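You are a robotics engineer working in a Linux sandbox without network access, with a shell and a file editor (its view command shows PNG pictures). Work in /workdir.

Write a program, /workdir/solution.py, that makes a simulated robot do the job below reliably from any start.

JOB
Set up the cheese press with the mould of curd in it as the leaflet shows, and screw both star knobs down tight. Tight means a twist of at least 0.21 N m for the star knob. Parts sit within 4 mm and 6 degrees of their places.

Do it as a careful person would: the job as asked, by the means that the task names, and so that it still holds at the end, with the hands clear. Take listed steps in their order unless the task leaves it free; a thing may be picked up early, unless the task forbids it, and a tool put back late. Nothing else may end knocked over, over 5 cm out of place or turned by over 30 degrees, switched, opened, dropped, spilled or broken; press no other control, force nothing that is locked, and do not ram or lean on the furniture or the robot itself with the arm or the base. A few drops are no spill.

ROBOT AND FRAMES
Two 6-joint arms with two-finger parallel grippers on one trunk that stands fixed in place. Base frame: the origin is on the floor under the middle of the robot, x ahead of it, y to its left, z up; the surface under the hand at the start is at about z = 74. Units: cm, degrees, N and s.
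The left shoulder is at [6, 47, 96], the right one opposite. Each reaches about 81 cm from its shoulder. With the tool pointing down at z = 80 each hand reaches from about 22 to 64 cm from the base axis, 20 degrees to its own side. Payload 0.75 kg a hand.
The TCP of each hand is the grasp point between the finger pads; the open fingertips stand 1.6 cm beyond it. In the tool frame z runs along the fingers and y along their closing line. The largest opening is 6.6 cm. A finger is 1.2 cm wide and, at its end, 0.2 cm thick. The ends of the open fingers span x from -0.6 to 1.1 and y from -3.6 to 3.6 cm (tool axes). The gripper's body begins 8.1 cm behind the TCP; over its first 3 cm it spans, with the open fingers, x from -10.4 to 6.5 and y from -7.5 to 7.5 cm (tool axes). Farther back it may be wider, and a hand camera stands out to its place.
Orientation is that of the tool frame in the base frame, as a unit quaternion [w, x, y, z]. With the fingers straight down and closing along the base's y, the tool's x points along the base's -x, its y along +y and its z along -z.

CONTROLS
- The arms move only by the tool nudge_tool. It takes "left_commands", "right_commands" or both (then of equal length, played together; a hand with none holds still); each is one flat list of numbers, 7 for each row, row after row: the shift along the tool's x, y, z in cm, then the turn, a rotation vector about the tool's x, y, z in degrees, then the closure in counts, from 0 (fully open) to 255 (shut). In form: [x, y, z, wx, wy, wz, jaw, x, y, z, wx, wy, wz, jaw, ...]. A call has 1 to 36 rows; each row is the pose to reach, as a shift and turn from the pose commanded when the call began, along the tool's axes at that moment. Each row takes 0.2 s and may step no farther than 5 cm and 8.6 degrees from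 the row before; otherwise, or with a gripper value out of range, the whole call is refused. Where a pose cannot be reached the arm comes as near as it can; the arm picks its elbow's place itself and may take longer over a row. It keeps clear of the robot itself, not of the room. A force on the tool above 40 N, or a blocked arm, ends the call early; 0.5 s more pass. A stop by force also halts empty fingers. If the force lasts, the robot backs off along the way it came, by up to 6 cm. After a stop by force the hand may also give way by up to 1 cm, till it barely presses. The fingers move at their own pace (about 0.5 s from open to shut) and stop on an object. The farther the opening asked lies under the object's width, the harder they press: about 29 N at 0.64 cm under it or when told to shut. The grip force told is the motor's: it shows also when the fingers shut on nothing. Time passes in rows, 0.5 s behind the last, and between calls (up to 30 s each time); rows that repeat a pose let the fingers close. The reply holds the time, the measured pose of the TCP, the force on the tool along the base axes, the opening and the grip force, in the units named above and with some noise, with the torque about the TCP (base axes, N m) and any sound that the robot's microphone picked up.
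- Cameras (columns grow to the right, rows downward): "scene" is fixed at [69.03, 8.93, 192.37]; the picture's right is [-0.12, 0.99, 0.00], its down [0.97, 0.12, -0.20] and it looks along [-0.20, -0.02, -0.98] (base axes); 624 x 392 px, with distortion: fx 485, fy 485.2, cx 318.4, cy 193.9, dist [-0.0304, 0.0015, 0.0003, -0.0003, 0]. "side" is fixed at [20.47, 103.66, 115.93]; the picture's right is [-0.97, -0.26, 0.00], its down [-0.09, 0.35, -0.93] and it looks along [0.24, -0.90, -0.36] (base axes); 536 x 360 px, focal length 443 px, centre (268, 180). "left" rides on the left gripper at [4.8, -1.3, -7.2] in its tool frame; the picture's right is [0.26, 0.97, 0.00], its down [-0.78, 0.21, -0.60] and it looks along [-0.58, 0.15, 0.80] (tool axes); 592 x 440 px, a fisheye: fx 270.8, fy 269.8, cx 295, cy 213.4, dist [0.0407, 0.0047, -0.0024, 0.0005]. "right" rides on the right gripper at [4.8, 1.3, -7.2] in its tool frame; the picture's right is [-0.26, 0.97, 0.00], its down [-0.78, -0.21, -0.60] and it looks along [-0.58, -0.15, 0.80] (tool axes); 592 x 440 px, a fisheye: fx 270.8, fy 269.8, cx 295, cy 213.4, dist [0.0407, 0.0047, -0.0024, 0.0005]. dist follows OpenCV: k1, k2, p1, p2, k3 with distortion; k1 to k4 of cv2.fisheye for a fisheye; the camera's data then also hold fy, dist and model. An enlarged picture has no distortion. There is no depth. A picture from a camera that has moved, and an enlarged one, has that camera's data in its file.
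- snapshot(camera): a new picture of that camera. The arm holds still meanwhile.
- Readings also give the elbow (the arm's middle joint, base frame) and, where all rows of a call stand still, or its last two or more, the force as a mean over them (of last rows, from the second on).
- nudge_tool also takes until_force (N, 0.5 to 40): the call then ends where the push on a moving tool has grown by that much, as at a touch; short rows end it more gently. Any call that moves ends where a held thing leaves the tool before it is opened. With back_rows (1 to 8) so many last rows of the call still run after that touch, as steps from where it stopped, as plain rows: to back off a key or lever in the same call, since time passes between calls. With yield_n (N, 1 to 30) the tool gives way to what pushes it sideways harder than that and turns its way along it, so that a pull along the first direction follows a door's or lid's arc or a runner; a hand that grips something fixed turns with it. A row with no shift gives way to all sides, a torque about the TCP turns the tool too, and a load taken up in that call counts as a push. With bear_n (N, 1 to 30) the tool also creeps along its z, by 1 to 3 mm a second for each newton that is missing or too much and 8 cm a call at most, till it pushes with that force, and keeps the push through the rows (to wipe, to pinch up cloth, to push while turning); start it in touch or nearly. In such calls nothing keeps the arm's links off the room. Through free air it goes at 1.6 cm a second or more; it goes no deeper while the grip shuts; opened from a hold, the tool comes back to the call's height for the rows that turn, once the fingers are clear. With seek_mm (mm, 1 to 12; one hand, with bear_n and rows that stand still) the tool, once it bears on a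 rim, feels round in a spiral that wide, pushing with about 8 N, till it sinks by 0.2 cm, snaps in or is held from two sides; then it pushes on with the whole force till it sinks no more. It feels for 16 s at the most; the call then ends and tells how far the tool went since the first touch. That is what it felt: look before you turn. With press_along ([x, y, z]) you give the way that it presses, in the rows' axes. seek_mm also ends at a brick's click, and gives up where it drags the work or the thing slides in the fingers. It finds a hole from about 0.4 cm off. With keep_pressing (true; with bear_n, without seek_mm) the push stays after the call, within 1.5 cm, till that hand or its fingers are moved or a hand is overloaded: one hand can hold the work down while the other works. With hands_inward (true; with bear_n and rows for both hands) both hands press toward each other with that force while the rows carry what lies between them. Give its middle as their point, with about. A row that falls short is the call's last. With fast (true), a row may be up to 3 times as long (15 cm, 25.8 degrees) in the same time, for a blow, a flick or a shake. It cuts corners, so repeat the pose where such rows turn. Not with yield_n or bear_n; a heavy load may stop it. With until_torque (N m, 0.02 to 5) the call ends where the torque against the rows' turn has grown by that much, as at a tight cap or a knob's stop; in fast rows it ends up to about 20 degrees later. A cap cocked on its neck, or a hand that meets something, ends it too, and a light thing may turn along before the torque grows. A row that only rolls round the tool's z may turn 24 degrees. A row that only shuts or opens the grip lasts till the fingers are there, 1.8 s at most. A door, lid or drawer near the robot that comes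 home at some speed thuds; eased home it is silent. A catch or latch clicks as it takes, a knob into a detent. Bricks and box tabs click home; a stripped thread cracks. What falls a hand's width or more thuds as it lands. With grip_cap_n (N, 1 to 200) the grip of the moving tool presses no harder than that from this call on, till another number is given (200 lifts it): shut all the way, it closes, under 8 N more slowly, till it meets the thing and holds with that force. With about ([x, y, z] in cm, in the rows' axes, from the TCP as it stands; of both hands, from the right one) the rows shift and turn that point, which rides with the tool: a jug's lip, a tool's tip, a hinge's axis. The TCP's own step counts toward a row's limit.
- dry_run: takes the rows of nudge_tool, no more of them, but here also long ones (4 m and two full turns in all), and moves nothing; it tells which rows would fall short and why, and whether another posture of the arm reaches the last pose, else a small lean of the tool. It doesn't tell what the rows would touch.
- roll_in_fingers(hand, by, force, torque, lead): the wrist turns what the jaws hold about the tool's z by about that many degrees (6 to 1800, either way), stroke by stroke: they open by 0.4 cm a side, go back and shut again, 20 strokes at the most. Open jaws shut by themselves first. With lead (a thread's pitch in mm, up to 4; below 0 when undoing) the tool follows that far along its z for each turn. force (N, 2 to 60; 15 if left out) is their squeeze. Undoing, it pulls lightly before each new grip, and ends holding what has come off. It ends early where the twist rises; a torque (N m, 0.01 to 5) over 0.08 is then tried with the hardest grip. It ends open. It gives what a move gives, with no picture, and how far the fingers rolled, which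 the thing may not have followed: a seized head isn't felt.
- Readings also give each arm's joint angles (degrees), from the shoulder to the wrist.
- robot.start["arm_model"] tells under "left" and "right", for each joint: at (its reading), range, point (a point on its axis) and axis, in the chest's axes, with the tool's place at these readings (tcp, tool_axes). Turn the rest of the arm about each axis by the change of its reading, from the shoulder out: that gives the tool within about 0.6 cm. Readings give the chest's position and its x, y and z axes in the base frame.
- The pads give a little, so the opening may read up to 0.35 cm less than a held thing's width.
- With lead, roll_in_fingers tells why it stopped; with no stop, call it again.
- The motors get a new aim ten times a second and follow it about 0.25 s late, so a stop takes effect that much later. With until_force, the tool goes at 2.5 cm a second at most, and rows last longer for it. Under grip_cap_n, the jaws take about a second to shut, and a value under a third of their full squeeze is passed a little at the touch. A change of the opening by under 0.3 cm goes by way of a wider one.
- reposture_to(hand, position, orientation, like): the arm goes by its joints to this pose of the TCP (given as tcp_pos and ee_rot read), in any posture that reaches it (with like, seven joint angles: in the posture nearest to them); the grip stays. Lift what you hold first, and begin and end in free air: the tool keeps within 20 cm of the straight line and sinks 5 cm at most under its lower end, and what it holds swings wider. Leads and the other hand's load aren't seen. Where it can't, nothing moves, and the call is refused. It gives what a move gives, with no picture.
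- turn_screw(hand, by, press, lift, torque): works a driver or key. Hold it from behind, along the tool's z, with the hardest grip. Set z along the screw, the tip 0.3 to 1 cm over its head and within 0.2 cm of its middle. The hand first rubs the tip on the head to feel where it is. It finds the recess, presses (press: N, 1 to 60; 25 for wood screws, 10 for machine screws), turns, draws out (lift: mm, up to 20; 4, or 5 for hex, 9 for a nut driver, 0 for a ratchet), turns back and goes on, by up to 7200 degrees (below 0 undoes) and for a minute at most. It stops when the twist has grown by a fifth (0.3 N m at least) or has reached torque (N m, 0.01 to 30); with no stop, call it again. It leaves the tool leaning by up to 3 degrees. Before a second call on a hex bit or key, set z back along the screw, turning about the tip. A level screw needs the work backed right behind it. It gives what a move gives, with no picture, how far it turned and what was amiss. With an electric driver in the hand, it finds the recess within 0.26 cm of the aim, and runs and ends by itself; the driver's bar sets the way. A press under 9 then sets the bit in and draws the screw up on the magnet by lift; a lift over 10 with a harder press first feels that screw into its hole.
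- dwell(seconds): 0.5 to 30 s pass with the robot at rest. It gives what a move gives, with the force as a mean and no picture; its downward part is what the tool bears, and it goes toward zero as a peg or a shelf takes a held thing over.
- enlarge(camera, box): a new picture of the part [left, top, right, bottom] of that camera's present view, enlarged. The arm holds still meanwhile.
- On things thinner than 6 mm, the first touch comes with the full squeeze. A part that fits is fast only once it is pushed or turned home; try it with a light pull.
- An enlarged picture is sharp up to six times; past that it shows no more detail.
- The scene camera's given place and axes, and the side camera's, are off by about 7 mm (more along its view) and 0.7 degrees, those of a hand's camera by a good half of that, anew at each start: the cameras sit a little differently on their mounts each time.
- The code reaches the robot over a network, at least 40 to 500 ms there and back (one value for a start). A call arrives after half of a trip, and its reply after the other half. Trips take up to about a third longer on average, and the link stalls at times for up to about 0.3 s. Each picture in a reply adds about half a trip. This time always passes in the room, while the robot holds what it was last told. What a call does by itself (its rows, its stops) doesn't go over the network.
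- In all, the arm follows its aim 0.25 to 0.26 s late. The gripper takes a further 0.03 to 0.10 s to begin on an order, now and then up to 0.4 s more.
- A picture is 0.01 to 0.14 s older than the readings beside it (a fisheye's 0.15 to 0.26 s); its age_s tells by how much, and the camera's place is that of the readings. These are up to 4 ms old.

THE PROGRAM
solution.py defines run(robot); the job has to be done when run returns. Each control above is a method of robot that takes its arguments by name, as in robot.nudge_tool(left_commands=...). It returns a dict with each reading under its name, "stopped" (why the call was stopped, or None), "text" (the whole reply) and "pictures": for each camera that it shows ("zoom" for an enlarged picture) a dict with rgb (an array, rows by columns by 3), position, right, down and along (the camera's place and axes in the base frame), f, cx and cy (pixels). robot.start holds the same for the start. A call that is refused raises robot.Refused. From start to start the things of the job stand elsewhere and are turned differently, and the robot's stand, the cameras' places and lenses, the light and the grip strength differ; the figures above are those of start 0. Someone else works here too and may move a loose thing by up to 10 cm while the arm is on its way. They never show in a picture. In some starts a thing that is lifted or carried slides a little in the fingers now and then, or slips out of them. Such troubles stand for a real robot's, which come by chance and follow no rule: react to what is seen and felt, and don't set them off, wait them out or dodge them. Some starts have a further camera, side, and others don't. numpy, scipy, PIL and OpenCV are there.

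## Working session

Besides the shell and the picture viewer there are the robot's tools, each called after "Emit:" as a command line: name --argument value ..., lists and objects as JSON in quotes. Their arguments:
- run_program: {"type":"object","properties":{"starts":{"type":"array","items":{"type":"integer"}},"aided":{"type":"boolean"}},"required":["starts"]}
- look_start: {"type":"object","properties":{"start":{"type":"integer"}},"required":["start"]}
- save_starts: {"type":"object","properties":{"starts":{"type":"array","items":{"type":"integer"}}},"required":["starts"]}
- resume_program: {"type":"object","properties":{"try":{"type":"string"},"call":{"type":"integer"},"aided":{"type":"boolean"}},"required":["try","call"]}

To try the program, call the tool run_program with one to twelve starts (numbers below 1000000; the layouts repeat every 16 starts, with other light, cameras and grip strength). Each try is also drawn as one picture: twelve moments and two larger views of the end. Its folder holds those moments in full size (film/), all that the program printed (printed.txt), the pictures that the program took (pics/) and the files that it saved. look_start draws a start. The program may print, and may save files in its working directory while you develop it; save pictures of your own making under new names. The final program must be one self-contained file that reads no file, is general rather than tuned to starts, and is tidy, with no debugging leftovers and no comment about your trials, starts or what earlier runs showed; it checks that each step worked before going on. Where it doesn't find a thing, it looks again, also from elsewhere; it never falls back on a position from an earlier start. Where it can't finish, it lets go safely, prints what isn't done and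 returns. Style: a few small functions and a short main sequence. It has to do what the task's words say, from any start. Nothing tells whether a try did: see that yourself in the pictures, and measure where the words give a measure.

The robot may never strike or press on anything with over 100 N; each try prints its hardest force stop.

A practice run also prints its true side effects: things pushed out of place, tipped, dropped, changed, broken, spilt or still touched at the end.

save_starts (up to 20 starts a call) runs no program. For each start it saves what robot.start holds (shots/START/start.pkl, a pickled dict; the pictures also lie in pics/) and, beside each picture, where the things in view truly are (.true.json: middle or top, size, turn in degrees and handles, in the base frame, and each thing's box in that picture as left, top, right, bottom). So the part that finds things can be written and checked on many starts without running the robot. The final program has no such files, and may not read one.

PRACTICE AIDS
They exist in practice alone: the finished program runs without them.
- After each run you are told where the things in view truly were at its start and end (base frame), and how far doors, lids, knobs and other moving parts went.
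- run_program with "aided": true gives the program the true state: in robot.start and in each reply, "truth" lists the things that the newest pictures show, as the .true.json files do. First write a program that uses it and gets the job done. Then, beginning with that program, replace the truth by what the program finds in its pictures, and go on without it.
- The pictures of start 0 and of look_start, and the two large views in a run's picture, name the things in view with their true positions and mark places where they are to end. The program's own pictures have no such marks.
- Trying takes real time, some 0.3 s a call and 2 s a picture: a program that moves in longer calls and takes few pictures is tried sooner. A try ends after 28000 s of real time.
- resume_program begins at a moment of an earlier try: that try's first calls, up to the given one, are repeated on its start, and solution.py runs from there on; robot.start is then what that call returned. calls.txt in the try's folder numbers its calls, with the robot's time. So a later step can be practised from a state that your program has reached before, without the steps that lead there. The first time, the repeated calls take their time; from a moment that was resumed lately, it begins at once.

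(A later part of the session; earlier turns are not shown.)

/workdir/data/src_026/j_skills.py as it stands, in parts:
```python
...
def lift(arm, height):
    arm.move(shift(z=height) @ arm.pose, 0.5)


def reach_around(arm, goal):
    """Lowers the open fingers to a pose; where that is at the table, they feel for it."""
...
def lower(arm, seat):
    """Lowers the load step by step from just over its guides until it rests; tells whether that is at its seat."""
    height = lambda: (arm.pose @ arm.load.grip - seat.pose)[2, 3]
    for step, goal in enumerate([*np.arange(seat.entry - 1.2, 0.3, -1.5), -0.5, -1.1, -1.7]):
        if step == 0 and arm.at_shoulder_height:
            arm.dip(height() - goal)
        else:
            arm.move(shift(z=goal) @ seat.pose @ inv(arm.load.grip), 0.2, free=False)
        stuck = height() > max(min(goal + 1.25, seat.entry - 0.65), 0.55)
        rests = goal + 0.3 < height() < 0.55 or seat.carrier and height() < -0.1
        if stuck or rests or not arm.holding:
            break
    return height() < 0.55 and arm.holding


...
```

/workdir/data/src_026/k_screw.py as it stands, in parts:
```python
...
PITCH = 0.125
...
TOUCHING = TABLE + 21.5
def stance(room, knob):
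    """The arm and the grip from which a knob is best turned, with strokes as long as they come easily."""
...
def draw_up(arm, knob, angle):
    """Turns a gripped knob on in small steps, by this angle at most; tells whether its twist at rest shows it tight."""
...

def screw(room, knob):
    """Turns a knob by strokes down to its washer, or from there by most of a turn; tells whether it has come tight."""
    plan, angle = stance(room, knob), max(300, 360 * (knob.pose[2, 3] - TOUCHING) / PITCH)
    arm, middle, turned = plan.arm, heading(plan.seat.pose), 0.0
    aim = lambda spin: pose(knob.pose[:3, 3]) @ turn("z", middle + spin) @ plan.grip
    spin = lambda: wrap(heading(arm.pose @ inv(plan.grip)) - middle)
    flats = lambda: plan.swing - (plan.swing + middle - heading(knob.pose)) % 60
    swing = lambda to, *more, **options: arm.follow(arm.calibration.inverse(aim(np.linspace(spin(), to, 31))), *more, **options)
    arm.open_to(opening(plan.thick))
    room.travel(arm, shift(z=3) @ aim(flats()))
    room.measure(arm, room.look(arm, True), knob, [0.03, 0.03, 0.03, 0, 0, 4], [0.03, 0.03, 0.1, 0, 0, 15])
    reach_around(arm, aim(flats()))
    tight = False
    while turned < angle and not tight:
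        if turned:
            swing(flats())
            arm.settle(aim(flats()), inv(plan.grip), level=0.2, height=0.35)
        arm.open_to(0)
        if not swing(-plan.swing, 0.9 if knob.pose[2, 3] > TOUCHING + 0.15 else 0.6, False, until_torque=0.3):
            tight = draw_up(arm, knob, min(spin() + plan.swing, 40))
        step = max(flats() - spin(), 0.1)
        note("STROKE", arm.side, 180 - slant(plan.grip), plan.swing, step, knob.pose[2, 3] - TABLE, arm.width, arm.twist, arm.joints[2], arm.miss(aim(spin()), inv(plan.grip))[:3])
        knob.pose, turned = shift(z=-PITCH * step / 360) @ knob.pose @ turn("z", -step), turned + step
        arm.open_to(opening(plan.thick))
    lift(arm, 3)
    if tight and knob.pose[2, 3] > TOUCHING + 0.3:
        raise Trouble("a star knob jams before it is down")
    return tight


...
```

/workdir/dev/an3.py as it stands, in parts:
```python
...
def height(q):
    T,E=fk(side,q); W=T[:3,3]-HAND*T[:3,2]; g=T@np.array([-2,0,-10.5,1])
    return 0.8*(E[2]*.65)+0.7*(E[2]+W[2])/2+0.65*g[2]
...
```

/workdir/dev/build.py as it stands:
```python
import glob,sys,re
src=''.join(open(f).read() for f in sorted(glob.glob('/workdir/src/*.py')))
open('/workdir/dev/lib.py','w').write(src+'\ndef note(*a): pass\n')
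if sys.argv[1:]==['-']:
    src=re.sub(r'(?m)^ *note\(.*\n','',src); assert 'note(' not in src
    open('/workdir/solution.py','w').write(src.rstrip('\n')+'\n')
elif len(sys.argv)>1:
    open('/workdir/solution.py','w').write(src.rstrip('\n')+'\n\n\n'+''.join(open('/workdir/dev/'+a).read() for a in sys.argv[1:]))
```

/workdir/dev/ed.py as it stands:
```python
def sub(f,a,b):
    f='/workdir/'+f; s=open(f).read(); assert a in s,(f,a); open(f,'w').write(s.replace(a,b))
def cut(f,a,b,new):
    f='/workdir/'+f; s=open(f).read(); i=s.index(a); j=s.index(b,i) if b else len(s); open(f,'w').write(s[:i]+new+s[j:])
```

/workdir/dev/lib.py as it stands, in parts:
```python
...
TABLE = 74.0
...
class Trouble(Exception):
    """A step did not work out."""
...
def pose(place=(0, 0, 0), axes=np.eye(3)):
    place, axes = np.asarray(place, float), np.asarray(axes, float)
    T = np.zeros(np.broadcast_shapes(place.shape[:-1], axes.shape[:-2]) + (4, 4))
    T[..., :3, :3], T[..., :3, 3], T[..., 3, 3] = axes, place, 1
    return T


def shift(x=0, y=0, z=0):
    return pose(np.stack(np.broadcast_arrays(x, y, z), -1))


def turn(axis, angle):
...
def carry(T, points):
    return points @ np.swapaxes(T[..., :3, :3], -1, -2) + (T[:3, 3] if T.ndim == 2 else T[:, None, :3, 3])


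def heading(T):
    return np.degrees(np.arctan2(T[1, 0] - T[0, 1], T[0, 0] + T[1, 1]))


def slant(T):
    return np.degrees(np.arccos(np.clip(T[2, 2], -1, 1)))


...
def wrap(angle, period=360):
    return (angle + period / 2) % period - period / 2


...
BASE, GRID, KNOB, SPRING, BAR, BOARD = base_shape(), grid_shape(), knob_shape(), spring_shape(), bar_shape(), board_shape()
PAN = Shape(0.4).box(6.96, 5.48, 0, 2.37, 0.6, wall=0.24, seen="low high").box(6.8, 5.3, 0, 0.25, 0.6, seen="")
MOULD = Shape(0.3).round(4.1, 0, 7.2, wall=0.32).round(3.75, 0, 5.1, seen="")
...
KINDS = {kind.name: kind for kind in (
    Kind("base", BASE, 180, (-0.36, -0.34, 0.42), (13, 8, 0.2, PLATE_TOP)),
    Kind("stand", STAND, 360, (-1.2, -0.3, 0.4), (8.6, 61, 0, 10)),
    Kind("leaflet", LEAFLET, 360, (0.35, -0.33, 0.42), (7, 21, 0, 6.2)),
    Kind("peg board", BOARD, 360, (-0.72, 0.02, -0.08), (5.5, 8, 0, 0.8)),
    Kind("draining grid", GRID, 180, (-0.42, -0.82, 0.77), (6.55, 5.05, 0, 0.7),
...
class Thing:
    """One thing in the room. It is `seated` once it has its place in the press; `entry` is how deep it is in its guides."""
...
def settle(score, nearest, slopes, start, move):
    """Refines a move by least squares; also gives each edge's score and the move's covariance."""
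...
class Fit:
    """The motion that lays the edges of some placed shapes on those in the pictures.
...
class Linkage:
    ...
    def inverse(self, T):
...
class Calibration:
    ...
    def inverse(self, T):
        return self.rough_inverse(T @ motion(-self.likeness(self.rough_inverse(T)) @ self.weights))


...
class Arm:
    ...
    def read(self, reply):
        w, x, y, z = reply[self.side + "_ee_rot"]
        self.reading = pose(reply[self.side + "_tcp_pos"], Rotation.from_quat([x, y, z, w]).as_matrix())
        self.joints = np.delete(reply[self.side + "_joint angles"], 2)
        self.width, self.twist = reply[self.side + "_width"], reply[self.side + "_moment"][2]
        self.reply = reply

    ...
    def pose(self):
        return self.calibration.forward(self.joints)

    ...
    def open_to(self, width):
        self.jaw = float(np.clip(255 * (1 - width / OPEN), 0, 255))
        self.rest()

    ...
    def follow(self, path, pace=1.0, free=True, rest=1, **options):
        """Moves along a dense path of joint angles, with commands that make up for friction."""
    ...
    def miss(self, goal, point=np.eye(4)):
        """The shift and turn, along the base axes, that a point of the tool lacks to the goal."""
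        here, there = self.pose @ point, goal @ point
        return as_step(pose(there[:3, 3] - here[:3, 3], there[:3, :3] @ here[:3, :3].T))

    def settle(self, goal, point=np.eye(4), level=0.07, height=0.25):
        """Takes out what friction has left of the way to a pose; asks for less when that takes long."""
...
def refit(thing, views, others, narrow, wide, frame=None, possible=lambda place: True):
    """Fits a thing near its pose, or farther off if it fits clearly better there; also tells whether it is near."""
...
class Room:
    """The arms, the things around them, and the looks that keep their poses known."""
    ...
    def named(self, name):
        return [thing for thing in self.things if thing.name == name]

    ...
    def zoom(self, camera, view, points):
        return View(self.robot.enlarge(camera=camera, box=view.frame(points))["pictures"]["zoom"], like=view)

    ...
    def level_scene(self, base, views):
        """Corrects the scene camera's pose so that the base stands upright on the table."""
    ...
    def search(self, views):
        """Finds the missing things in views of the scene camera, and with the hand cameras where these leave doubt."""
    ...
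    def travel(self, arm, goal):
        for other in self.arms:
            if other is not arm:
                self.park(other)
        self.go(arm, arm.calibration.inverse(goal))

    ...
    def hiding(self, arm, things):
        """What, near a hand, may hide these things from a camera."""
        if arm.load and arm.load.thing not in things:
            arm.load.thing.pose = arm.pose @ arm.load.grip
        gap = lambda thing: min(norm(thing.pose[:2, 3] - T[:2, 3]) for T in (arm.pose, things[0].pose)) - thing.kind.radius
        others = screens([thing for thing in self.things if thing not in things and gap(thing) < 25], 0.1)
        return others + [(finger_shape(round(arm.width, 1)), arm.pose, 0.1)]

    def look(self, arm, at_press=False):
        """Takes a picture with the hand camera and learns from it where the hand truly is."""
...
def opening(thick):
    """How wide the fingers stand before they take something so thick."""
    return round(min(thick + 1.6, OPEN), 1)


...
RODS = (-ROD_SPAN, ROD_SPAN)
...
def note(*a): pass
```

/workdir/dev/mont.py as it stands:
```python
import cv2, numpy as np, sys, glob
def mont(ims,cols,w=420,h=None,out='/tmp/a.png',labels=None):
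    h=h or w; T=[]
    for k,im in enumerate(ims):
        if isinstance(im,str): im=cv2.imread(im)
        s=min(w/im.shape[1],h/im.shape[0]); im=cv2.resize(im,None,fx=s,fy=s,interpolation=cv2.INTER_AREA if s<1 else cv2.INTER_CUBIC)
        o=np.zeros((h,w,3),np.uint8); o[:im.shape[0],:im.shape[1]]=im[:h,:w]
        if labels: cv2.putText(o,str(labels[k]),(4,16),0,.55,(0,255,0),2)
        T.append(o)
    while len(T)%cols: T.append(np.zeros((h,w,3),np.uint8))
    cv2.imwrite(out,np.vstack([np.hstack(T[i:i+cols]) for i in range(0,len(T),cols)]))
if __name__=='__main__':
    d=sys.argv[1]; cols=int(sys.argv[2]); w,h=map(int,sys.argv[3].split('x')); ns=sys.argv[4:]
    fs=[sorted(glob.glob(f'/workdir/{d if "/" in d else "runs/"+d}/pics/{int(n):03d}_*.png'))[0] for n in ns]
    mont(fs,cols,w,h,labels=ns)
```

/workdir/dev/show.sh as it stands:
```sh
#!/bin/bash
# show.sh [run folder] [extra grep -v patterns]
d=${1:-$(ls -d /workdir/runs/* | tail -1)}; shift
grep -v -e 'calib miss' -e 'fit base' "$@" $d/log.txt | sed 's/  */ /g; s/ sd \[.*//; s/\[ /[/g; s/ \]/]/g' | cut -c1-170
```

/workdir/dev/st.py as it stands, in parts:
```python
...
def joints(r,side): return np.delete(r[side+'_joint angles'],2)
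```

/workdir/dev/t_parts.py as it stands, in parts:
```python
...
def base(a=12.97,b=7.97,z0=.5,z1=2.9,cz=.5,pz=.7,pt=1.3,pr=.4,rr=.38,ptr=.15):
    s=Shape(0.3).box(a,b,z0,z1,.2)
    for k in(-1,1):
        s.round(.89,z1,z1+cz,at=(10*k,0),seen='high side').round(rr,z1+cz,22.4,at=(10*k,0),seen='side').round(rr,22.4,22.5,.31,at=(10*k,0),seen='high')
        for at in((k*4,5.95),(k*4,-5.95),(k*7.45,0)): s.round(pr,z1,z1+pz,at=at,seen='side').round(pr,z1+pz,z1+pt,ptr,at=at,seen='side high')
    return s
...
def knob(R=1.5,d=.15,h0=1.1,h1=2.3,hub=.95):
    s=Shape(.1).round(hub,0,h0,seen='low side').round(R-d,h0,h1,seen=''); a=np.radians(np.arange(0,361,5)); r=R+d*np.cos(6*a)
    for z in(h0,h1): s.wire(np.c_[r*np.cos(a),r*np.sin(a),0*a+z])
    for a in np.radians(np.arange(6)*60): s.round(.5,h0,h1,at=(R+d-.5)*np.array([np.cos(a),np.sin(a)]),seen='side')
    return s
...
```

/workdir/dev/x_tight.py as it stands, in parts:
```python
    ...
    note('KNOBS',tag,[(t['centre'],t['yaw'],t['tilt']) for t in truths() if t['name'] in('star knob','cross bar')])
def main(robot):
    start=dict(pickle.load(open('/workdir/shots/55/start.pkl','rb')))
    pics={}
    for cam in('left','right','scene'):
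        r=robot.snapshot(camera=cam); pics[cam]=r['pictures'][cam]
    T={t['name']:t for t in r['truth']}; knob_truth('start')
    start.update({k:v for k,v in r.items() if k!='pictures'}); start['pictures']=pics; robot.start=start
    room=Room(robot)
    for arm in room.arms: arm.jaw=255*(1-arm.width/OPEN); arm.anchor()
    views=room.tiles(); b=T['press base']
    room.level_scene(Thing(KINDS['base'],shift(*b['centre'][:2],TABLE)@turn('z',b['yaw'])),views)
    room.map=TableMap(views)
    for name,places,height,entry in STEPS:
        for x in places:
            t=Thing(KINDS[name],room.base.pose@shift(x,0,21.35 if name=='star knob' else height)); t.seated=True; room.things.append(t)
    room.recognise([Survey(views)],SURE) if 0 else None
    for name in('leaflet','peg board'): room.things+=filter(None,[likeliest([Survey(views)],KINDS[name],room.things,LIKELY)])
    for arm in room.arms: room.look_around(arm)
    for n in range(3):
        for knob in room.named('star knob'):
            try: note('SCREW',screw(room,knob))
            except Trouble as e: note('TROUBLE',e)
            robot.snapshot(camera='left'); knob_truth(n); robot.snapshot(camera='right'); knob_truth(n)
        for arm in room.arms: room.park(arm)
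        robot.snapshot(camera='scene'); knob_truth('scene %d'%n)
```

```bash
cd /workdir/dev; python3 - <<'E'
from ed import *
sub('dev/x_tight.py',"start.update({k:v for k,v in r.items() if k!='pictures'})","start.update(robot.start)")
E
cd ..; python3 dev/build.py rec.py x_tight.py
```

```text
(no output)
```

Emit:
resume_program --try "026_start55" --call 978 --aided true

```text
start 55: the program ran to its end; ended at 2013 s after 83 calls; force stops 0; side effects: none; picture: runs/029_start55/film.png
truly, at the start (base frame, cm): press base middle [44.3, -4.8, 85.2], turned -145.0 degrees; whey pan middle [54.2, 21.2, 75.2], turned -94.0 degrees; draining grid middle [67.0, 21.4, 76.1], turned -88.0 degrees; cheese mould middle [66.6, -13.9, 77.6], turned 113.0 degrees; follower middle [50.7, -44.0, 76.0], turned 95.0 degrees; pressing block middle [66.1, -2.3, 76.8], turned -5.0 degrees; cross bar middle [49.5, 36.0, 75.0], turned -169.0 degrees; spring middle [46.4, -36.6, 75.6], turned 79.0 degrees; brass washer middle [69.8, -40.3, 76.0], turned -78.0 degrees; spring middle [55.0, -30.2, 75.6], turned -176.0 degrees; brass washer middle [64.9, -41.4, 76.0], turned -78.0 degrees; star knob middle [55.3, -24.6, 75.1], turned -155.0 degrees; star knob middle [64.6, -28.2, 75.1], turned 77.0 degrees
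truly, at the end (base frame, cm): press base middle [44.4, -4.8, 85.2], turned -145.0 degrees; whey pan middle [44.4, -4.8, 78.3], turned -145.0 degrees; draining grid middle [44.4, -4.8, 79.5], turned -144.0 degrees; cheese mould middle [44.3, -4.9, 81.8], turned 178.0 degrees; follower middle [44.4, -5.0, 85.2], turned 153.0 degrees; pressing block middle [44.5, -4.9, 86.8], turned 65.0 degrees; cross bar middle [44.5, -4.8, 90.6], turned -145.0 degrees; spring middle [36.3, -10.6, 93.1], turned 114.0 degrees; brass washer middle [52.6, 0.9, 95.1], turned -66.0 degrees; spring middle [52.6, 0.9, 93.2], turned 178.0 degrees; brass washer middle [36.2, -10.6, 94.9], turned -36.0 degrees; star knob middle [52.5, 1.0, 96.5], turned -129.0 degrees; star knob middle [36.2, -10.6, 96.3], turned 167.0 degrees; folded green t-shirt middle [51.2, 80.5, 77.1], turned -89.0 degrees; folded green t-shirt middle [51.5, 80.9, 75.0], turned -91.0 degrees; gingerbread roof middle [42.2, -95.0, 75.4], turned -90.0 degrees
```

```bash
cd /workdir; dev/show.sh runs/029_start55 | head -44 | cut -c1-170; grep -c . runs/029_start55/log.txt; head -8 runs/029_start55/log.txt
```

```text
 3 KNOBS start [([44.5, -4.8, 90.6], -145.0, 0), ([52.5, 1.0, 96.5], -129.0, 0), ([36.2, -10.6, 96.3], 167.0, 0)]
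 3 fit fingers match 0.75 n 135 moved [0.55 0.16 0.08 0. -0. 0.]
 3 fit fingers match 0.83 n 135 moved [0.05 -0.33 -0.06 0. 0. -0.]
 33 jaw 4.7 -> 4.67
 37 fit star knob match 0.18 n 128 moved [0.01 -0. 0.06 0. 0. 2.62]
 37 fit star knob match 0.17 n 127 moved [-0.01 0. 0.08 0. 0. 2.71]
 37 fit star knob match 0.19 n 135 moved [-0. 0.02 0.03 0. 0. -5.76]
 37 fit star knob match 0.21 n 135 moved [-0.02 -0.04 0.02 0. 0. 14.23]
 37 TROUBLE the star knob is not seen where it should be
 38 KNOBS 0 [([44.5, -4.8, 90.6], -145.0, 0), ([52.5, 1.0, 96.5], -129.0, 0), ([36.2, -10.6, 96.3], 167.0, 0)]
 39 KNOBS 0 [([44.5, -4.8, 90.6], -145.0, 0), ([52.5, 1.0, 96.5], -129.0, 0), ([36.2, -10.6, 96.3], 167.0, 0)]
 40 jaw 4.7 -> 4.68
 45 fit star knob match 0.1 n 132 moved [-0.06 -0.01 -0.01 0. 0. 2.85]
 45 fit star knob match 0.12 n 128 moved [0.03 0.02 0.11 0. 0. 26.09]
 45 fit star knob match 0.16 n 131 moved [-0.02 -0.02 0.02 0. 0. -15.17]
 45 fit star knob match 0.18 n 128 moved [-0. -0.03 -0.08 0. 0. 6.62]
 45 TROUBLE the star knob is not seen where it should be
 46 KNOBS 0 [([44.5, -4.8, 90.6], -145.0, 0), ([52.5, 1.0, 96.5], -129.0, 0), ([36.2, -10.6, 96.3], 167.0, 0)]
 47 KNOBS 0 [([44.5, -4.8, 90.6], -145.0, 0), ([52.5, 1.0, 96.5], -129.0, 0), ([36.2, -10.6, 96.3], 167.0, 0)]
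 49 KNOBS scene 0 [([44.5, -4.8, 90.6], -145.0, 0), ([52.5, 1.0, 96.5], -129.0, 0), ([36.2, -10.6, 96.3], 167.0, 0)]
 50 jaw 4.7 -> 4.67
 54 fit star knob match 0.14 n 128 moved [0.01 -0.03 0.02 0. 0. -3.]
 54 fit star knob match 0.15 n 154 moved [0.02 -0. 0.14 0. 0. -12.39]
 54 fit star knob match 0.19 n 135 moved [-0.03 -0.01 0.04 0. 0. -4.68]
 54 fit star knob match 0.21 n 134 moved [-0.01 0.01 0.03 0. 0. 17.32]
 54 TROUBLE the star knob is not seen where it should be
 55 KNOBS 1 [([44.5, -4.8, 90.6], -145.0, 0), ([52.5, 1.0, 96.5], -129.0, 0), ([36.2, -10.6, 96.3], 167.0, 0)]
 56 KNOBS 1 [([44.5, -4.8, 90.6], -145.0, 0), ([52.5, 1.0, 96.5], -129.0, 0), ([36.2, -10.6, 96.3], 167.0, 0)]
 57 jaw 4.7 -> 4.68
 62 fit star knob match 0.08 n 130 moved [0.02 -0. -0. 0. 0. 2.57]
 62 fit star knob match 0.15 n 130 moved [-0.06 0.04 -0.08 0. 0. 29.82]
 62 fit star knob match 0.14 n 130 moved [0. 0.02 0.07 0. 0. -19.36]
 62 fit star knob match 0.17 n 134 moved [0.02 -0.02 0.1 0. 0. -2.45]
 62 TROUBLE the star knob is not seen where it should be
 63 KNOBS 1 [([44.5, -4.8, 90.6], -145.0, 0), ([52.5, 1.0, 96.5], -129.0, 0), ([36.2, -10.6, 96.3], 167.0, 0)]
 64 KNOBS 1 [([44.5, -4.8, 90.6], -145.0, 0), ([52.5, 1.0, 96.5], -129.0, 0), ([36.2, -10.6, 96.3], 167.0, 0)]
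 66 KNOBS scene 1 [([44.5, -4.8, 90.6], -145.0, 0), ([52.5, 1.0, 96.5], -129.0, 0), ([36.2, -10.6, 96.3], 167.0, 0)]
 67 jaw 4.7 -> 4.67
 71 fit star knob match 0.15 n 128 moved [-0.02 -0.02 -0.02 0. 0. 2.82]
 71 fit star knob match 0.15 n 154 moved [-0. -0.01 0.13 0. 0. -1.67]
 71 fit star knob match 0.2 n 135 moved [0.02 -0.01 -0.02 0. 0. -3.23]
 71 fit star knob match 0.2 n 134 moved [0.02 -0. -0.01 0. 0. 15.7]
 71 TROUBLE the star knob is not seen where it should be
 72 KNOBS 2 [([44.5, -4.8, 90.6], -145.0, 0), ([52.5, 1.0, 96.5], -129.0, 0), ([36.2, -10.6, 96.3], 167.0, 0)]
74
  3 KNOBS start [([44.5, -4.8, 90.6], -145.0, 0), ([52.5, 1.0, 96.5], -129.0, 0), ([36.2, -10.6, 96.3], 167.0, 0)]
  3   fit fingers match 0.75 n 135 moved [ 0.55  0.16  0.08  0.   -0.    0.  ] sd [0.01 0.   0.02 0.   0.   0.  ]
  3   fit fingers match 0.83 n 135 moved [ 0.05 -0.33 -0.06  0.    0.   -0.  ] sd [0.01 0.   0.02 0.   0.   0.  ]
 12   fit base match 0.44 n 1594 moved [ 0.6   0.06  0.29  0.83 -0.28  0.36] sd [0.02 0.03 0.13 0.14 0.27 0.13]
 15   calib miss [ 0.48 -1.15 -0.34 -0.55  0.75 -5.52] left [ 0.1  -0.   -0.01  0.   -0.   -0.48] noise [0.06 0.09]
 18   calib miss [-0.18 -0.47 -0.38 -0.24 -0.31 -2.84] left [-0.   -0.08 -0.02  0.   -0.   -0.02] noise [0.06 0.09]
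 21   calib miss [-0.13 -0.84 -0.08  1.1  -0.04 -0.23] left [-0.   -0.02 -0.01  0.01  0.   -0.  ] noise [0.07 0.11]
 25   calib miss [-1.38 -1.38 -0.36 -0.14 -0.74  6.91] left [-0.13 -0.05 -0.05 -0.   -0.    0.4 ] noise [0.05 0.07]
```

```bash
cd /workdir; awk '$1>=33 && $1<=46' runs/029_start55/log.txt | grep -E "base|calib" | cut -c1-170; ls runs/029_start55/pics | sed -n 1,200p | grep png | tr '\n' ' '; cd dev; python3 - <<'E'
from mont import mont; import glob
fs=sorted(glob.glob('../runs/029_start55/pics/*.png'))
z=[f for f in fs if 'zoom' in f]; i=fs.index(z[7]); j=fs.index(z[8])
mont([z[6],fs[i-1],fs[i],fs[j-1],fs[j]],3,420,320)
E
```

```text
 36   fit base match 0.0 n 0 moved [0. 0. 0. 0. 0. 0.] sd [0.07 0.11 0.09 0.08 0.12 0.07]
 36   calib miss [-0.1  -0.15  0.08  0.05 -0.29 -0.14] left [-0.01 -0.04  0.05  0.01 -0.04 -0.01] noise [0.1  0.12]
 44   fit base match 0.43 n 189 moved [ 0.04 -0.21  0.03  0.01 -0.01 -0.02] sd [0.04 0.04 0.05 0.05 0.07 0.04]
 44   calib miss [-0.08  0.03  0.05  0.22  0.09  0.09] left [-0.01  0.03  0.01  0.01  0.02  0.01] noise [0.05 0.08]
1045_left.png 1046_right.png 1047_scene.png 1050_zoom.png 1051_zoom.png 1052_zoom.png 1053_zoom.png 1054_zoom.png 1055_zoom.png 1056_zoom.png 1059_left.png 1062_left.png 1065_left.png 1069_right.png 1072_right.png 1075_right.png 1080_left.png 1081_zoom.png 1082_left.png 1083_right.png 1088_right.png 1089_zoom.png 1090_left.png 1091_right.png 1093_scene.png 1097_left.png 1098_zoom.png 1099_left.png 1100_right.png 1105_right.png 1106_zoom.png 1107_left.png 1108_right.png 1110_scene.png 1114_left.png 1115_zoom.png 1116_left.png 1117_right.png 1122_right.png 1123_zoom.png 1124_left.png 1125_right.png 1127_scene.png 
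```

View /tmp/a.png

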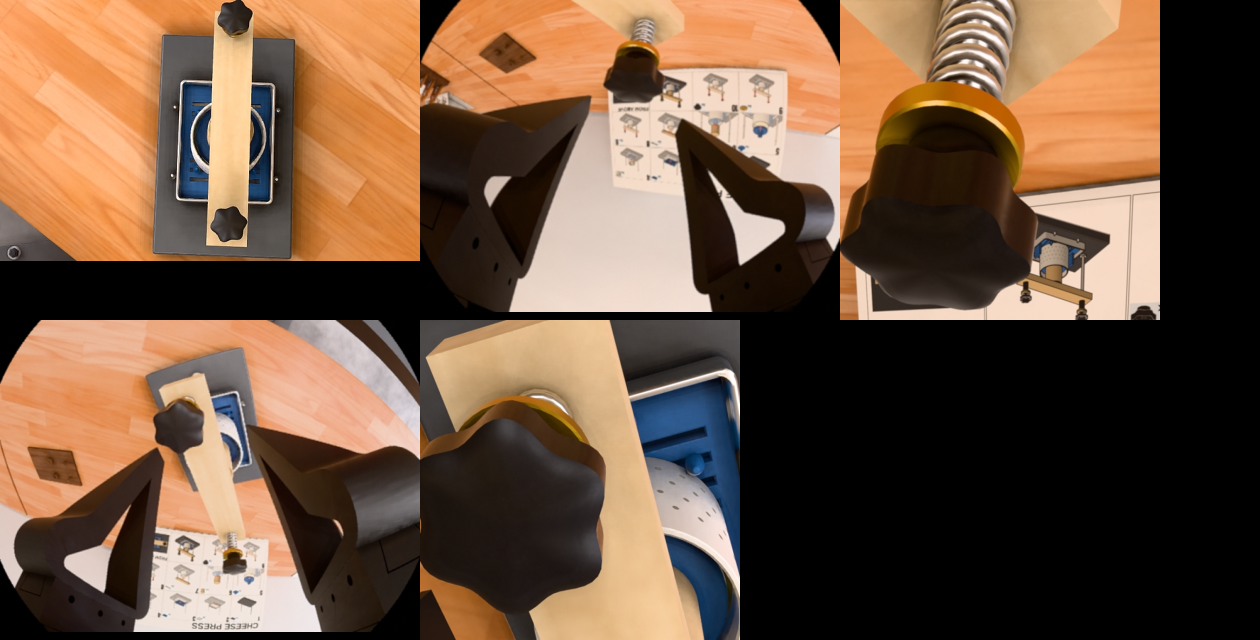

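```bash
cd /workdir/dev; python3 - <<'E'
from ed import *
sub('dev/x_tight.py',"""    room.level_scene(Thing(KINDS['base'],shift(*b['centre'][:2],TABLE)@turn('z',b['yaw'])),views)
""","""    base=Thing(KINDS['base'],shift(*b['centre'][:2],TABLE)@turn('z',b['yaw']))
    close=room.zoom('scene',room.scene,carry(base.pose,BASE.points)); P=base.pose
    for spread in ([1,1,.5,.3,.3,1],[.3,.3,1,.8,.8,.5]):
        P=Fit([(BASE,P),(BAR,P@shift(z=15.65)),(PAN,P@shift(z=3.1)),(MOULD,P@shift(z=4.25))],spread,P,[close]+views,[(KNOB,P@shift(x,0,21.35),.3) for x in RODS]).pose
    base.pose=shift(*P[:2,3],TABLE)@turn('z',heading(P))
    for v in views+[room.scene]: v.pose=base.pose@inv(P)@v.pose
    room.base,room.things=base,[base]
""")
sub('dev/x_tight.py',"def main(robot):","""_measure=Room.measure
def measure(room,arm,view,thing,*s,**k):
    if not hasattr(thing,'ok'):
        for sp in (.6,.3): thing.pose=refit(thing,[view],room.hiding(arm,[thing]),[sp,sp,.1,0,0,8],[sp,sp,.2,0,0,15])[0].pose
        thing.ok=1
    return _measure(room,arm,view,thing,*s,**k)
Room.measure=measure
def main(robot):""")
E
cd ..; python3 dev/build.py rec.py x_tight.py
```

```text
(no output)
```

Emit:
resume_program --try "026_start55" --call 978 --aided true

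```text
start 55: the program ran to its end; ended at 2146 s after 166 calls; force stops 0; side effects: none; picture: runs/030_start55/film.png
truly, at the start (base frame, cm): press base middle [44.3, -4.8, 85.2], turned -145.0 degrees; whey pan middle [54.2, 21.2, 75.2], turned -94.0 degrees; draining grid middle [67.0, 21.4, 76.1], turned -88.0 degrees; cheese mould middle [66.6, -13.9, 77.6], turned 113.0 degrees; follower middle [50.7, -44.0, 76.0], turned 95.0 degrees; pressing block middle [66.1, -2.3, 76.8], turned -5.0 degrees; cross bar middle [49.5, 36.0, 75.0], turned -169.0 degrees; spring middle [46.4, -36.6, 75.6], turned 79.0 degrees; brass washer middle [69.8, -40.3, 76.0], turned -78.0 degrees; spring middle [55.0, -30.2, 75.6], turned -176.0 degrees; brass washer middle [64.9, -41.4, 76.0], turned -78.0 degrees; star knob middle [55.3, -24.6, 75.1], turned -155.0 degrees; star knob middle [64.6, -28.2, 75.1], turned 77.0 degrees
truly, at the end (base frame, cm): press base middle [44.4, -4.7, 85.2], turned -145.0 degrees; whey pan middle [44.4, -4.7, 78.3], turned -145.0 degrees; draining grid middle [44.4, -4.7, 79.5], turned -144.0 degrees; cheese mould middle [44.3, -4.9, 81.8], turned 178.0 degrees; follower middle [44.4, -4.9, 85.2], turned 153.0 degrees; pressing block middle [44.5, -4.9, 86.8], turned 65.0 degrees; cross bar middle [44.5, -4.8, 90.6], turned -145.0 degrees; spring middle [36.3, -10.6, 93.1], turned 114.0 degrees; brass washer middle [52.6, 1.0, 95.1], turned -66.0 degrees; spring middle [52.6, 1.0, 93.2], turned 178.0 degrees; brass washer middle [36.3, -10.6, 94.9], turned -36.0 degrees; star knob middle [52.5, 1.0, 96.5], turned -129.0 degrees; star knob middle [36.2, -10.5, 96.3], turned 167.0 degrees; folded green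 t-shirt middle [51.2, 80.5, 77.1], turned -89.0 degrees; folded green t-shirt middle [51.5, 80.9, 75.0], turned -91.0 degrees; gingerbread roof middle [42.2, -95.0, 75.4], turned -90.0 degrees
```

```bash
cd /workdir; d=$(ls -d runs/* | tail -1); echo $d; dev/show.sh $d -e moved -e jaw -e settled | sed 's/STOPPED.*/STOPPED/' | cut -c1-130 | head -80
```

```text
runs/030_start55
 3 KNOBS start [([44.5, -4.8, 90.6], -145.0, 0), ([52.5, 1.0, 96.5], -129.0, 0), ([36.2, -10.6, 96.3], 167.0, 0)]
 41 STROKE left 45.0 32 37.74 21.26 3.11 0.44 56.9 [0.05 -0.04 -0.07]
 45 STOPPED
 47 PROBE -30.24 -36.68 0.56 3.12 [1.9, -3.7, 5.5]
 47 STROKE left 45.0 32 14.4 21.25 3.12 0.56 66.3 [0.01 0.02 -0.2]
 49 SCREW True
 50 KNOBS 0 [([44.5, -4.8, 90.6], -145.0, 0), ([52.6, 1.0, 96.5], -129.0, 0), ([36.2, -10.5, 96.3], 167.0, 0)]
 51 KNOBS 0 [([44.5, -4.8, 90.6], -145.0, 0), ([52.6, 1.0, 96.5], -129.0, 0), ([36.2, -10.5, 96.3], 167.0, 0)]
 63 STOPPED
 65 PROBE 14.52 19.87 0.35 3.15 [0.8, -0.5, -1.7]
 66 PROBE 12.84 17.37 0.54 3.15 [0.7, 0.5, -1.3]
 66 STROKE right 0.0 62 4.43 21.35 3.15 0.54 71.8 [-0.03 0.01 0.23]
 68 SCREW True
 69 KNOBS 0 [([44.5, -4.8, 90.6], -145.0, 0), ([52.6, 1.0, 96.5], -129.0, 0), ([36.2, -10.5, 96.3], 167.0, 0)]
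 70 KNOBS 0 [([44.5, -4.8, 90.6], -145.0, 0), ([52.6, 1.0, 96.5], -129.0, 0), ([36.2, -10.5, 96.3], 167.0, 0)]
 72 KNOBS scene 0 [([44.5, -4.8, 90.6], -145.0, 0), ([52.6, 1.0, 96.5], -129.0, 0), ([36.2, -10.5, 96.3], 167.0, 0)]
 83 STROKE left 45.0 32 38.48 21.29 3.09 0.34 54.7 [-0.02 0.28 0.06]
 89 STOPPED
 91 PROBE -24.64 -31.22 0.51 3.08 [0.7, -2.4, 5.1]
 91 STROKE left 45.0 32 8.12 21.27 3.08 0.51 63.8 [0.02 0. 0.27]
 93 SCREW True
 94 KNOBS 1 [([44.5, -4.8, 90.6], -145.0, 0), ([52.5, 1.0, 96.5], -129.0, 0), ([36.2, -10.5, 96.3], 167.0, 0)]
 95 KNOBS 1 [([44.5, -4.8, 90.6], -145.0, 0), ([52.5, 1.0, 96.5], -129.0, 0), ([36.2, -10.5, 96.3], 167.0, 0)]
109 STOPPED
111 PROBE -3.47 2.01 0.37 3.08 [0.4, -1.0, -0.9]
112 PROBE -4.55 -0.49 0.75 3.09 [3.5, 0.4, -0.5]
112 STROKE right 0.0 62 21.9 21.41 3.09 0.75 71.6 [0.27 0.03 0.01]
114 SCREW True
115 KNOBS 1 [([44.5, -4.8, 90.6], -145.0, 0), ([52.5, 1.1, 96.5], -129.0, 0), ([36.2, -10.5, 96.3], 167.0, 0)]
116 KNOBS 1 [([44.5, -4.8, 90.6], -145.0, 0), ([52.5, 1.1, 96.5], -129.0, 0), ([36.2, -10.5, 96.3], 167.0, 0)]
118 KNOBS scene 1 [([44.5, -4.8, 90.6], -145.0, 0), ([52.5, 1.1, 96.5], -129.0, 0), ([36.2, -10.5, 96.3], 167.0, 0)]
133 STOPPED
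135 PROBE -53.69 -59.85 0.46 3.06 [-0.8, -0.5, -6.3]
135 STROKE left 45.0 32 15.66 21.28 3.06 0.46 67.6 [0.06 -0.04 -0.27]
137 SCREW True
138 KNOBS 2 [([44.5, -4.8, 90.6], -145.0, 0), ([52.5, 1.0, 96.5], -129.0, 0), ([36.2, -10.5, 96.3], 167.0, 0)]
139 KNOBS 2 [([44.5, -4.8, 90.6], -145.0, 0), ([52.5, 1.0, 96.5], -129.0, 0), ([36.2, -10.5, 96.3], 167.0, 0)]
153 STOPPED
155 PROBE 12.87 18.24 0.32 3.13 [1.9, 0.8, 0.4]
156 PROBE 10.19 15.74 0.29 3.11 [0.3, -0.5, -0.7]
157 PROBE 7.89 13.24 0.32 3.08 [2.0, 1.3, -0.4]
158 PROBE 4.8 10.74 0.23 3.08 [0.1, -0.7, 0.2]
159 PROBE 3.1 8.24 0.42 3.08 [1.5, 0.7, 1.2]
160 PROBE 1.4 5.74 0.53 3.08 [2.2, 1.5, 0.0]
160 STROKE right 0.0 62 15.96 21.42 3.08 0.53 71.5 [0.09 0.03 -0.11]
162 SCREW True
163 KNOBS 2 [([44.5, -4.8, 90.6], -145.0, 0), ([52.5, 1.0, 96.5], -129.0, 0), ([36.2, -10.5, 96.3], 167.0, 0)]
164 KNOBS 2 [([44.5, -4.8, 90.6], -145.0, 0), ([52.5, 1.0, 96.5], -129.0, 0), ([36.2, -10.5, 96.3], 167.0, 0)]
166 KNOBS scene 2 [([44.5, -4.8, 90.6], -145.0, 0), ([52.5, 1.0, 96.5], -129.0, 0), ([36.2, -10.5, 96.3], 167.0, 0)]
166 cpu 14.9 sim 2145.6
```

```bash
cd /workdir; cat > dev/t_bias2.py <<'E'
import re,sys,numpy as np
from collections import defaultdict
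np.set_printoptions(precision=2,suppress=True,linewidth=160)
D=defaultdict(list)
for d in sys.argv[1:]:
    try: L=open(d+'/log.txt').read().splitlines()
    except: continue
    seq=[]
    for l in L:
        m=re.search(r'PLAN (.*?) \[.*\] (left|right) lean ([\d.]+).* to \[(.*)\]',l)
        if m: name,side,lean,to=m[1],m[2],float(m[3]),np.array(m[4].split(),float); u=to[:2]-[6,47 if side=='left' else -47]; u/=np.linalg.norm(u)
        m=re.search(r'^ *\d+   (moved|settled) \[(.*?)\]',l)
        if m:
            v=-np.array(m[2].split(),float)
            if m[1]=='settled': seq=[]
            else: seq.append([v[:2]@u,v[2]])
        if 'LOWER True' in l and to[2]>76 and seq: D[name,len(seq)].append(seq)
for k,v in sorted(D.items()):
    v=np.array(v)
    if len(v)>2: print('%-22s'%(k,),len(v),'radial',v.mean(0)[:,0],'sd',v.std(0)[:,0],'short',v.mean(0)[:,1])
E
python3 dev/t_bias2.py runs/02[125]*
```

```text
('cross bar', 1)       6 radial [ 0.05  0.05 -0.11] sd [0.1  0.07 0.07] short [ 0.5   0.4  -0.03]Traceback (most recent call last):
  File "/workdir/dev/t_bias2.py", line 19, in <module>
    v=np.array(v)
ValueError: setting an array element with a sequence. The requested array has an inhomogeneous shape after 1 dimensions. The detected shape was (21,) + inhomogeneous part.
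```

```bash
cd /workdir; sed -i 's/\.append(seq)/.append(list(seq))/' dev/t_bias2.py; python3 dev/t_bias2.py runs/02[125]*
```

```text
('cross bar', 1)       6 radial [0.05] sd [0.1] short [0.5]
('cross bar', 4)       21 radial [0.01 0.02 0.   0.09] sd [0.05 0.05 0.05 0.06] short [-0.03  0.01 -0.09  0.52]
('draining grid', 2)   26 radial [-0.06  0.17] sd [0.1  0.09] short [-0.13  0.64]
('follower', 2)        25 radial [-0.05  0.17] sd [0.08 0.07] short [-0.16  0.57]
('mould', 3)           26 radial [-0.11 -0.12  0.1 ] sd [0.1  0.09 0.07] short [-0.25 -0.28  0.5 ]
('pressing block', 2)  6 radial [0.07 0.18] sd [0.09 0.07] short [0.37 0.46]
('pressing block', 3)  20 radial [-0.03 -0.05  0.14] sd [0.11 0.1  0.1 ] short [-0.02 -0.08  0.5 ]
('spring', 3)          18 radial [0.04 0.05 0.14] sd [0.07 0.09 0.08] short [0.2  0.14 0.51]
('spring', 4)          28 radial [-0.01 -0.    0.04  0.09] sd [0.06 0.08 0.07 0.05] short [ 0.14 -0.03  0.13  0.49]
('spring', 5)          4 radial [-0.   -0.01  0.01  0.07  0.19] sd [0.05 0.06 0.07 0.02 0.05] short [-0.    0.01  0.12  0.25  0.69]
('star knob', 1)       4 radial [0.08] sd [0.05] short [0.32]
('star knob', 2)       4 radial [0.03 0.13] sd [0.13 0.13] short [0.23 0.77]
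('washer', 1)          30 radial [0.04] sd [0.06] short [0.46]
('washer', 2)          16 radial [0.03 0.09] sd [0.07 0.06] short [0.19 0.54]
('whey pan', 1)        25 radial [0.02] sd [0.08] short [0.53]
```

```bash
cd /workdir/dev; python3 - <<'E'
from ed import *
sub('src/j_skills.py','''    for step, goal in enumerate([*np.arange(seat.entry - 1.2, 0.3, -1.5), -0.5, -1.1, -1.7]):
''','''    guided = seat.entry > 1
    for step, goal in enumerate([*np.arange(seat.entry - 1.2, 0.3, -1.5), -0.25 if guided else -0.5, -1.1, -1.7]):
''')
sub('src/j_skills.py','or seat.carrier and height() < -0.1','or guided and height() < 0.1')
cut('src/k_screw.py','def screw(room, knob):',None,'''def knob_heading(room, arm, knob):
    """Looks how a knob on its rod is turned."""
    room.measure(arm, room.look(arm, True), knob, [0.03, 0.03, 0.03, 0, 0, 4], [0.03, 0.03, 0.1, 0, 0, 15])
    return heading(knob.pose)


def screw(room, knob):
    """Turns a knob by strokes down to its washer, or from there by most of a turn; tells whether it stood firm."""
    plan, angle = stance(room, knob), max(300, 360 * (knob.pose[2, 3] - TOUCHING) / PITCH)
    arm, middle, turned = plan.arm, heading(plan.seat.pose), 0.0
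    aim = lambda spin: pose(knob.pose[:3, 3]) @ turn("z", middle + spin) @ plan.grip
    spin = lambda: wrap(heading(arm.pose @ inv(plan.grip)) - middle)
    flats = lambda: plan.swing - (plan.swing + middle - heading(knob.pose)) % 60
    swing = lambda to, *more, **options: arm.follow(arm.calibration.inverse(aim(np.linspace(spin(), to, 31))), *more, **options)
    arm.open_to(opening(plan.thick))
    room.travel(arm, shift(z=3) @ aim(flats()))
    before, tight = knob_heading(room, arm, knob), False
    reach_around(arm, aim(flats()))
    while turned < angle and not tight:
        if turned:
            swing(flats())
            arm.settle(aim(flats()), inv(plan.grip), level=0.2, height=0.35)
        arm.open_to(0)
        if not swing(-plan.swing, 0.9 if knob.pose[2, 3] > TOUCHING + 0.15 else 0.6, False, until_torque=0.3):
            tight = draw_up(arm, knob, min(spin() + plan.swing, 40))
        step = max(flats() - spin(), 0.1)
        note("STROKE", arm.side, 180 - slant(plan.grip), plan.swing, step, knob.pose[2, 3] - TABLE, arm.width, arm.twist, arm.joints[2], arm.miss(aim(spin()), inv(plan.grip))[:3])
        knob.pose, turned = shift(z=-PITCH * step / 360) @ knob.pose @ turn("z", -step), turned + step
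        arm.open_to(opening(plan.thick))
    lift(arm, 3)
    if tight and knob.pose[2, 3] > TOUCHING + 0.3:
        raise Trouble("a star knob jams before it is down")
    firm = tight and abs(wrap(knob_heading(room, arm, knob) - before, 60)) < 6
    note("FIRM", tight, firm, turned, wrap(before - heading(knob.pose), 60))
    return firm


def tighten(room):
    """Screws the knobs down in turn, so that the bar stays level, until neither gives way to a tight twist twice running."""
    proofs = 0
    for _ in range(10):
        proofs = proofs + 1 if all([screw(room, knob) for knob in room.named("star knob")]) else 0
        if proofs == 2:
            return True
    raise Trouble("the star knobs do not come tight")
''')
E
cat fset.py t_fall.py x_drop.py; ls ../data/fallen ../data/fallen/* | head -60
```

```text
"""fallen set: yields name, room (state at 'dropped'), tiles, hand views, truths"""
from st import *
import lib
num=lambda p:int(p.split('/')[-1].split('_')[0])
def fallen(only=None):
    for d in sorted(glob.glob('/workdir/data/fallen/*')):
        n=d.split('/')[-1]
        if only and n.split('start')[1] not in only: continue
        call=max(int(p.split('state')[1][:-4]) for p in glob.glob(d+'/state*.pkl'))
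        room=state('../data/fallen/'+n,call); LOG,_=pickle.load(open(d+'/log.pkl','rb'))
        m=TableMap.__new__(TableMap); m.grain=np.float32(np.load(d+'/map.npy')); room.map=m
        P=sorted(glob.glob(d+'/pics/*.png'),key=num); tiles=[load(p) for p in P[:6]]
        fix=room.scene.pose@inv(room.scene.told)
        for v in tiles: v.pose=fix@v.told
        arm=room.arms[1]; H=[]
        for p,(nm,k,r) in zip(P[6:],[LOG[i-1] for i,e in enumerate(LOG) if e[0]=='snapshot'][-3:]):
            v=load(p); v.pose=arm.calibration.forward(joints(r,'right'))@arm.mount; m.locate(v,False); H.append(v)
        T={}
        for nm,k,r in LOG[-16:]:
            for t in r.get('truth',[]): T[(t['name'],round(t['centre'][0]/2),round(t['centre'][1]/2))]=t
        b=[t for t in T.values() if t['name']=='press base'][0]
        B=shift(*b['centre'][:2],74)@turn('z',b['yaw']); B=min((B,B@turn('z',180)),key=lambda A:abs(wrap(heading(A)-heading(room.base.pose))))
        to=room.base.pose@inv(B)
        for t in T.values(): t['at']=carry(to,np.array(t['centre'],float)); t['kind']=NAMES.get(t['name'],t['name'])
        yield n,room,tiles,H,list(T.values())
if __name__=='__main__':
    ims=[];labs=[]
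    for n,room,tiles,H,T in fallen():
        for t in T:
            if t['kind'] in KINDS and 3<t.get('tilt',0)<170:
                best=max(tiles,key=lambda v:np.min([*v.project(t['at']),*(v.size-v.project(t['at']))]))
                for v in [best]+H:
                    c=v.project(t['at']); r=int(max(t['size'])*1.0*v.focal[0]/norm(t['at']-v.pose[:3,3]))+3
                    ims.append(cv2.getRectSubPix(v.rgb[...,::-1].copy(),(2*r,2*r),tuple(map(float,c))) if v.shows(c) else np.zeros((9,9,3),np.uint8)); labs.append(n[9:]+' '+t['kind'][-5:])
                print(n,t)
    mont(ims,8,190,190,labels=labs)
from fset import *
import lib
be=lib.bore_evidence
def spy(p,v): r=be(p,v); print('     bore',round(r,1),p[:2,2]); return r
lib.bore_evidence=spy
for n,room,tiles,H,T in fallen(sys.argv[1:]):
    t0=time.time(); room.things=[room.base]; S=Survey(tiles); room.recognise([S],SURE); miss=room.missing(); room.recognise([S],LIKELY)
    print(n,'%.0fs'%(time.time()-t0),'unsure',miss,'missing',room.missing())
    for t in room.loose():
        c=t.middle[:3,3]; u=min((u for u in T if u['kind']==t.name),key=lambda u:norm(u['at']-c),default=None)
        if u and (t.fallen or u['tilt']>3 or norm(u['at']-c)>.5): print('  ',t.name,'tilt %.0f/%d'%(slant(t.pose),u['tilt']),c-u['at'],t.pose[:2,2])
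        if t.fallen:
            t0=time.time(); name,xs,h,e=[s for s in STEPS if s[0]==t.name][0]; seat=Seat(shift(xs[0],0,h),e,room.base)
            p=plan_carry(room,t,seat)
            print('     plan',p.cost,p.cost<np.inf and (p.arm.side,'world lean %.0f'%(180-slant(t.pose@p.grip)),'lean %.0f'%(180-slant(p.grip)),'y.z %.2f'%(t.pose@p.grip)[2,1],p.seat.pose[:3,3]),'taking',cheapest(takings(room,t)).cost,'%.0fs'%(time.time()-t0))
    pickle.dump([(t.name,t.pose) for t in room.things],open(f'/tmp/things_{n}.pkl','wb'))

def main(robot):
    room=Room(robot); room.explore(); checkpoint(room,'ready')
    rnd=np.random.default_rng(int(abs(room.base.pose[0,3])*1000))
    for name,heights in (('spring',(2,4,7)),('star knob',(2,4,7)),('pressing block',(6,)),('washer',(5,))):
        for n,thing in enumerate(room.named(name)):
            for h in heights[n:]+(15,)*n*(name!='washer'):
                h*=rnd.uniform(.8,1.25)
                try:
                    plan=cheapest(takings(room,thing))
                    if plan.cost>60: break
                    plan.origin=plan.seat; arm=plan.arm
                    pick(room,plan); arm.move(shift(z=h-plan.origin.rise)@arm.pose,.5)
                    arm.open_to(plan.thick+.3); arm.load=None; thing.pose=plan.origin.pose; arm.open_to(opening(plan.thick))
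                    arm.move(shift(z=max(0,7-h)+.1)@arm.pose,.5); room.look(arm)
                    T=min((t for t in truths() if name in t['name']),key=lambda t:norm(t['centre'][:2]-thing.pose[:2,3]),default=None)
                    note('DROP',name,h,'lean',180-slant(plan.grip),T and (np.round(T['centre']-thing.pose[:3,3],1),T['tilt'],T['size']))
                    if not T or T['tilt']>10 or norm(T['centre'][:2]-thing.pose[:2,3])>4: break
                except (Trouble,robot.Refused) as e:
                    note('TROUBLE',e); empty_hands(room); break
    for arm in room.arms: room.park(arm)
    room.tiles(); note('END',[(t['name'],t['centre'],t['yaw'],t['tilt']) for t in truths() if t.get('tilt',0)>3]); checkpoint(room,'dropped')
    for arm in room.arms[::-1][:1]: room.look_around(arm)
../data/fallen:
023_start0
023_start1
023_start10
023_start12
023_start13
023_start2
023_start4
023_start6

../data/fallen/023_start0:
log.pkl
log.txt
map.npy
pics
state312.pkl
state33.pkl

../data/fallen/023_start1:
log.pkl
log.txt
map.npy
pics
state319.pkl
state33.pkl

../data/fallen/023_start10:
log.pkl
log.txt
map.npy
pics
state299.pkl
state33.pkl

../data/fallen/023_start12:
log.pkl
log.txt
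map.npy
pics
state300.pkl
state33.pkl

../data/fallen/023_start13:
log.pkl
log.txt
map.npy
pics
state309.pkl
state33.pkl

../data/fallen/023_start2:
log.pkl
log.txt
map.npy
pics
state261.pkl
state33.pkl

../data/fallen/023_start4:
log.pkl
```

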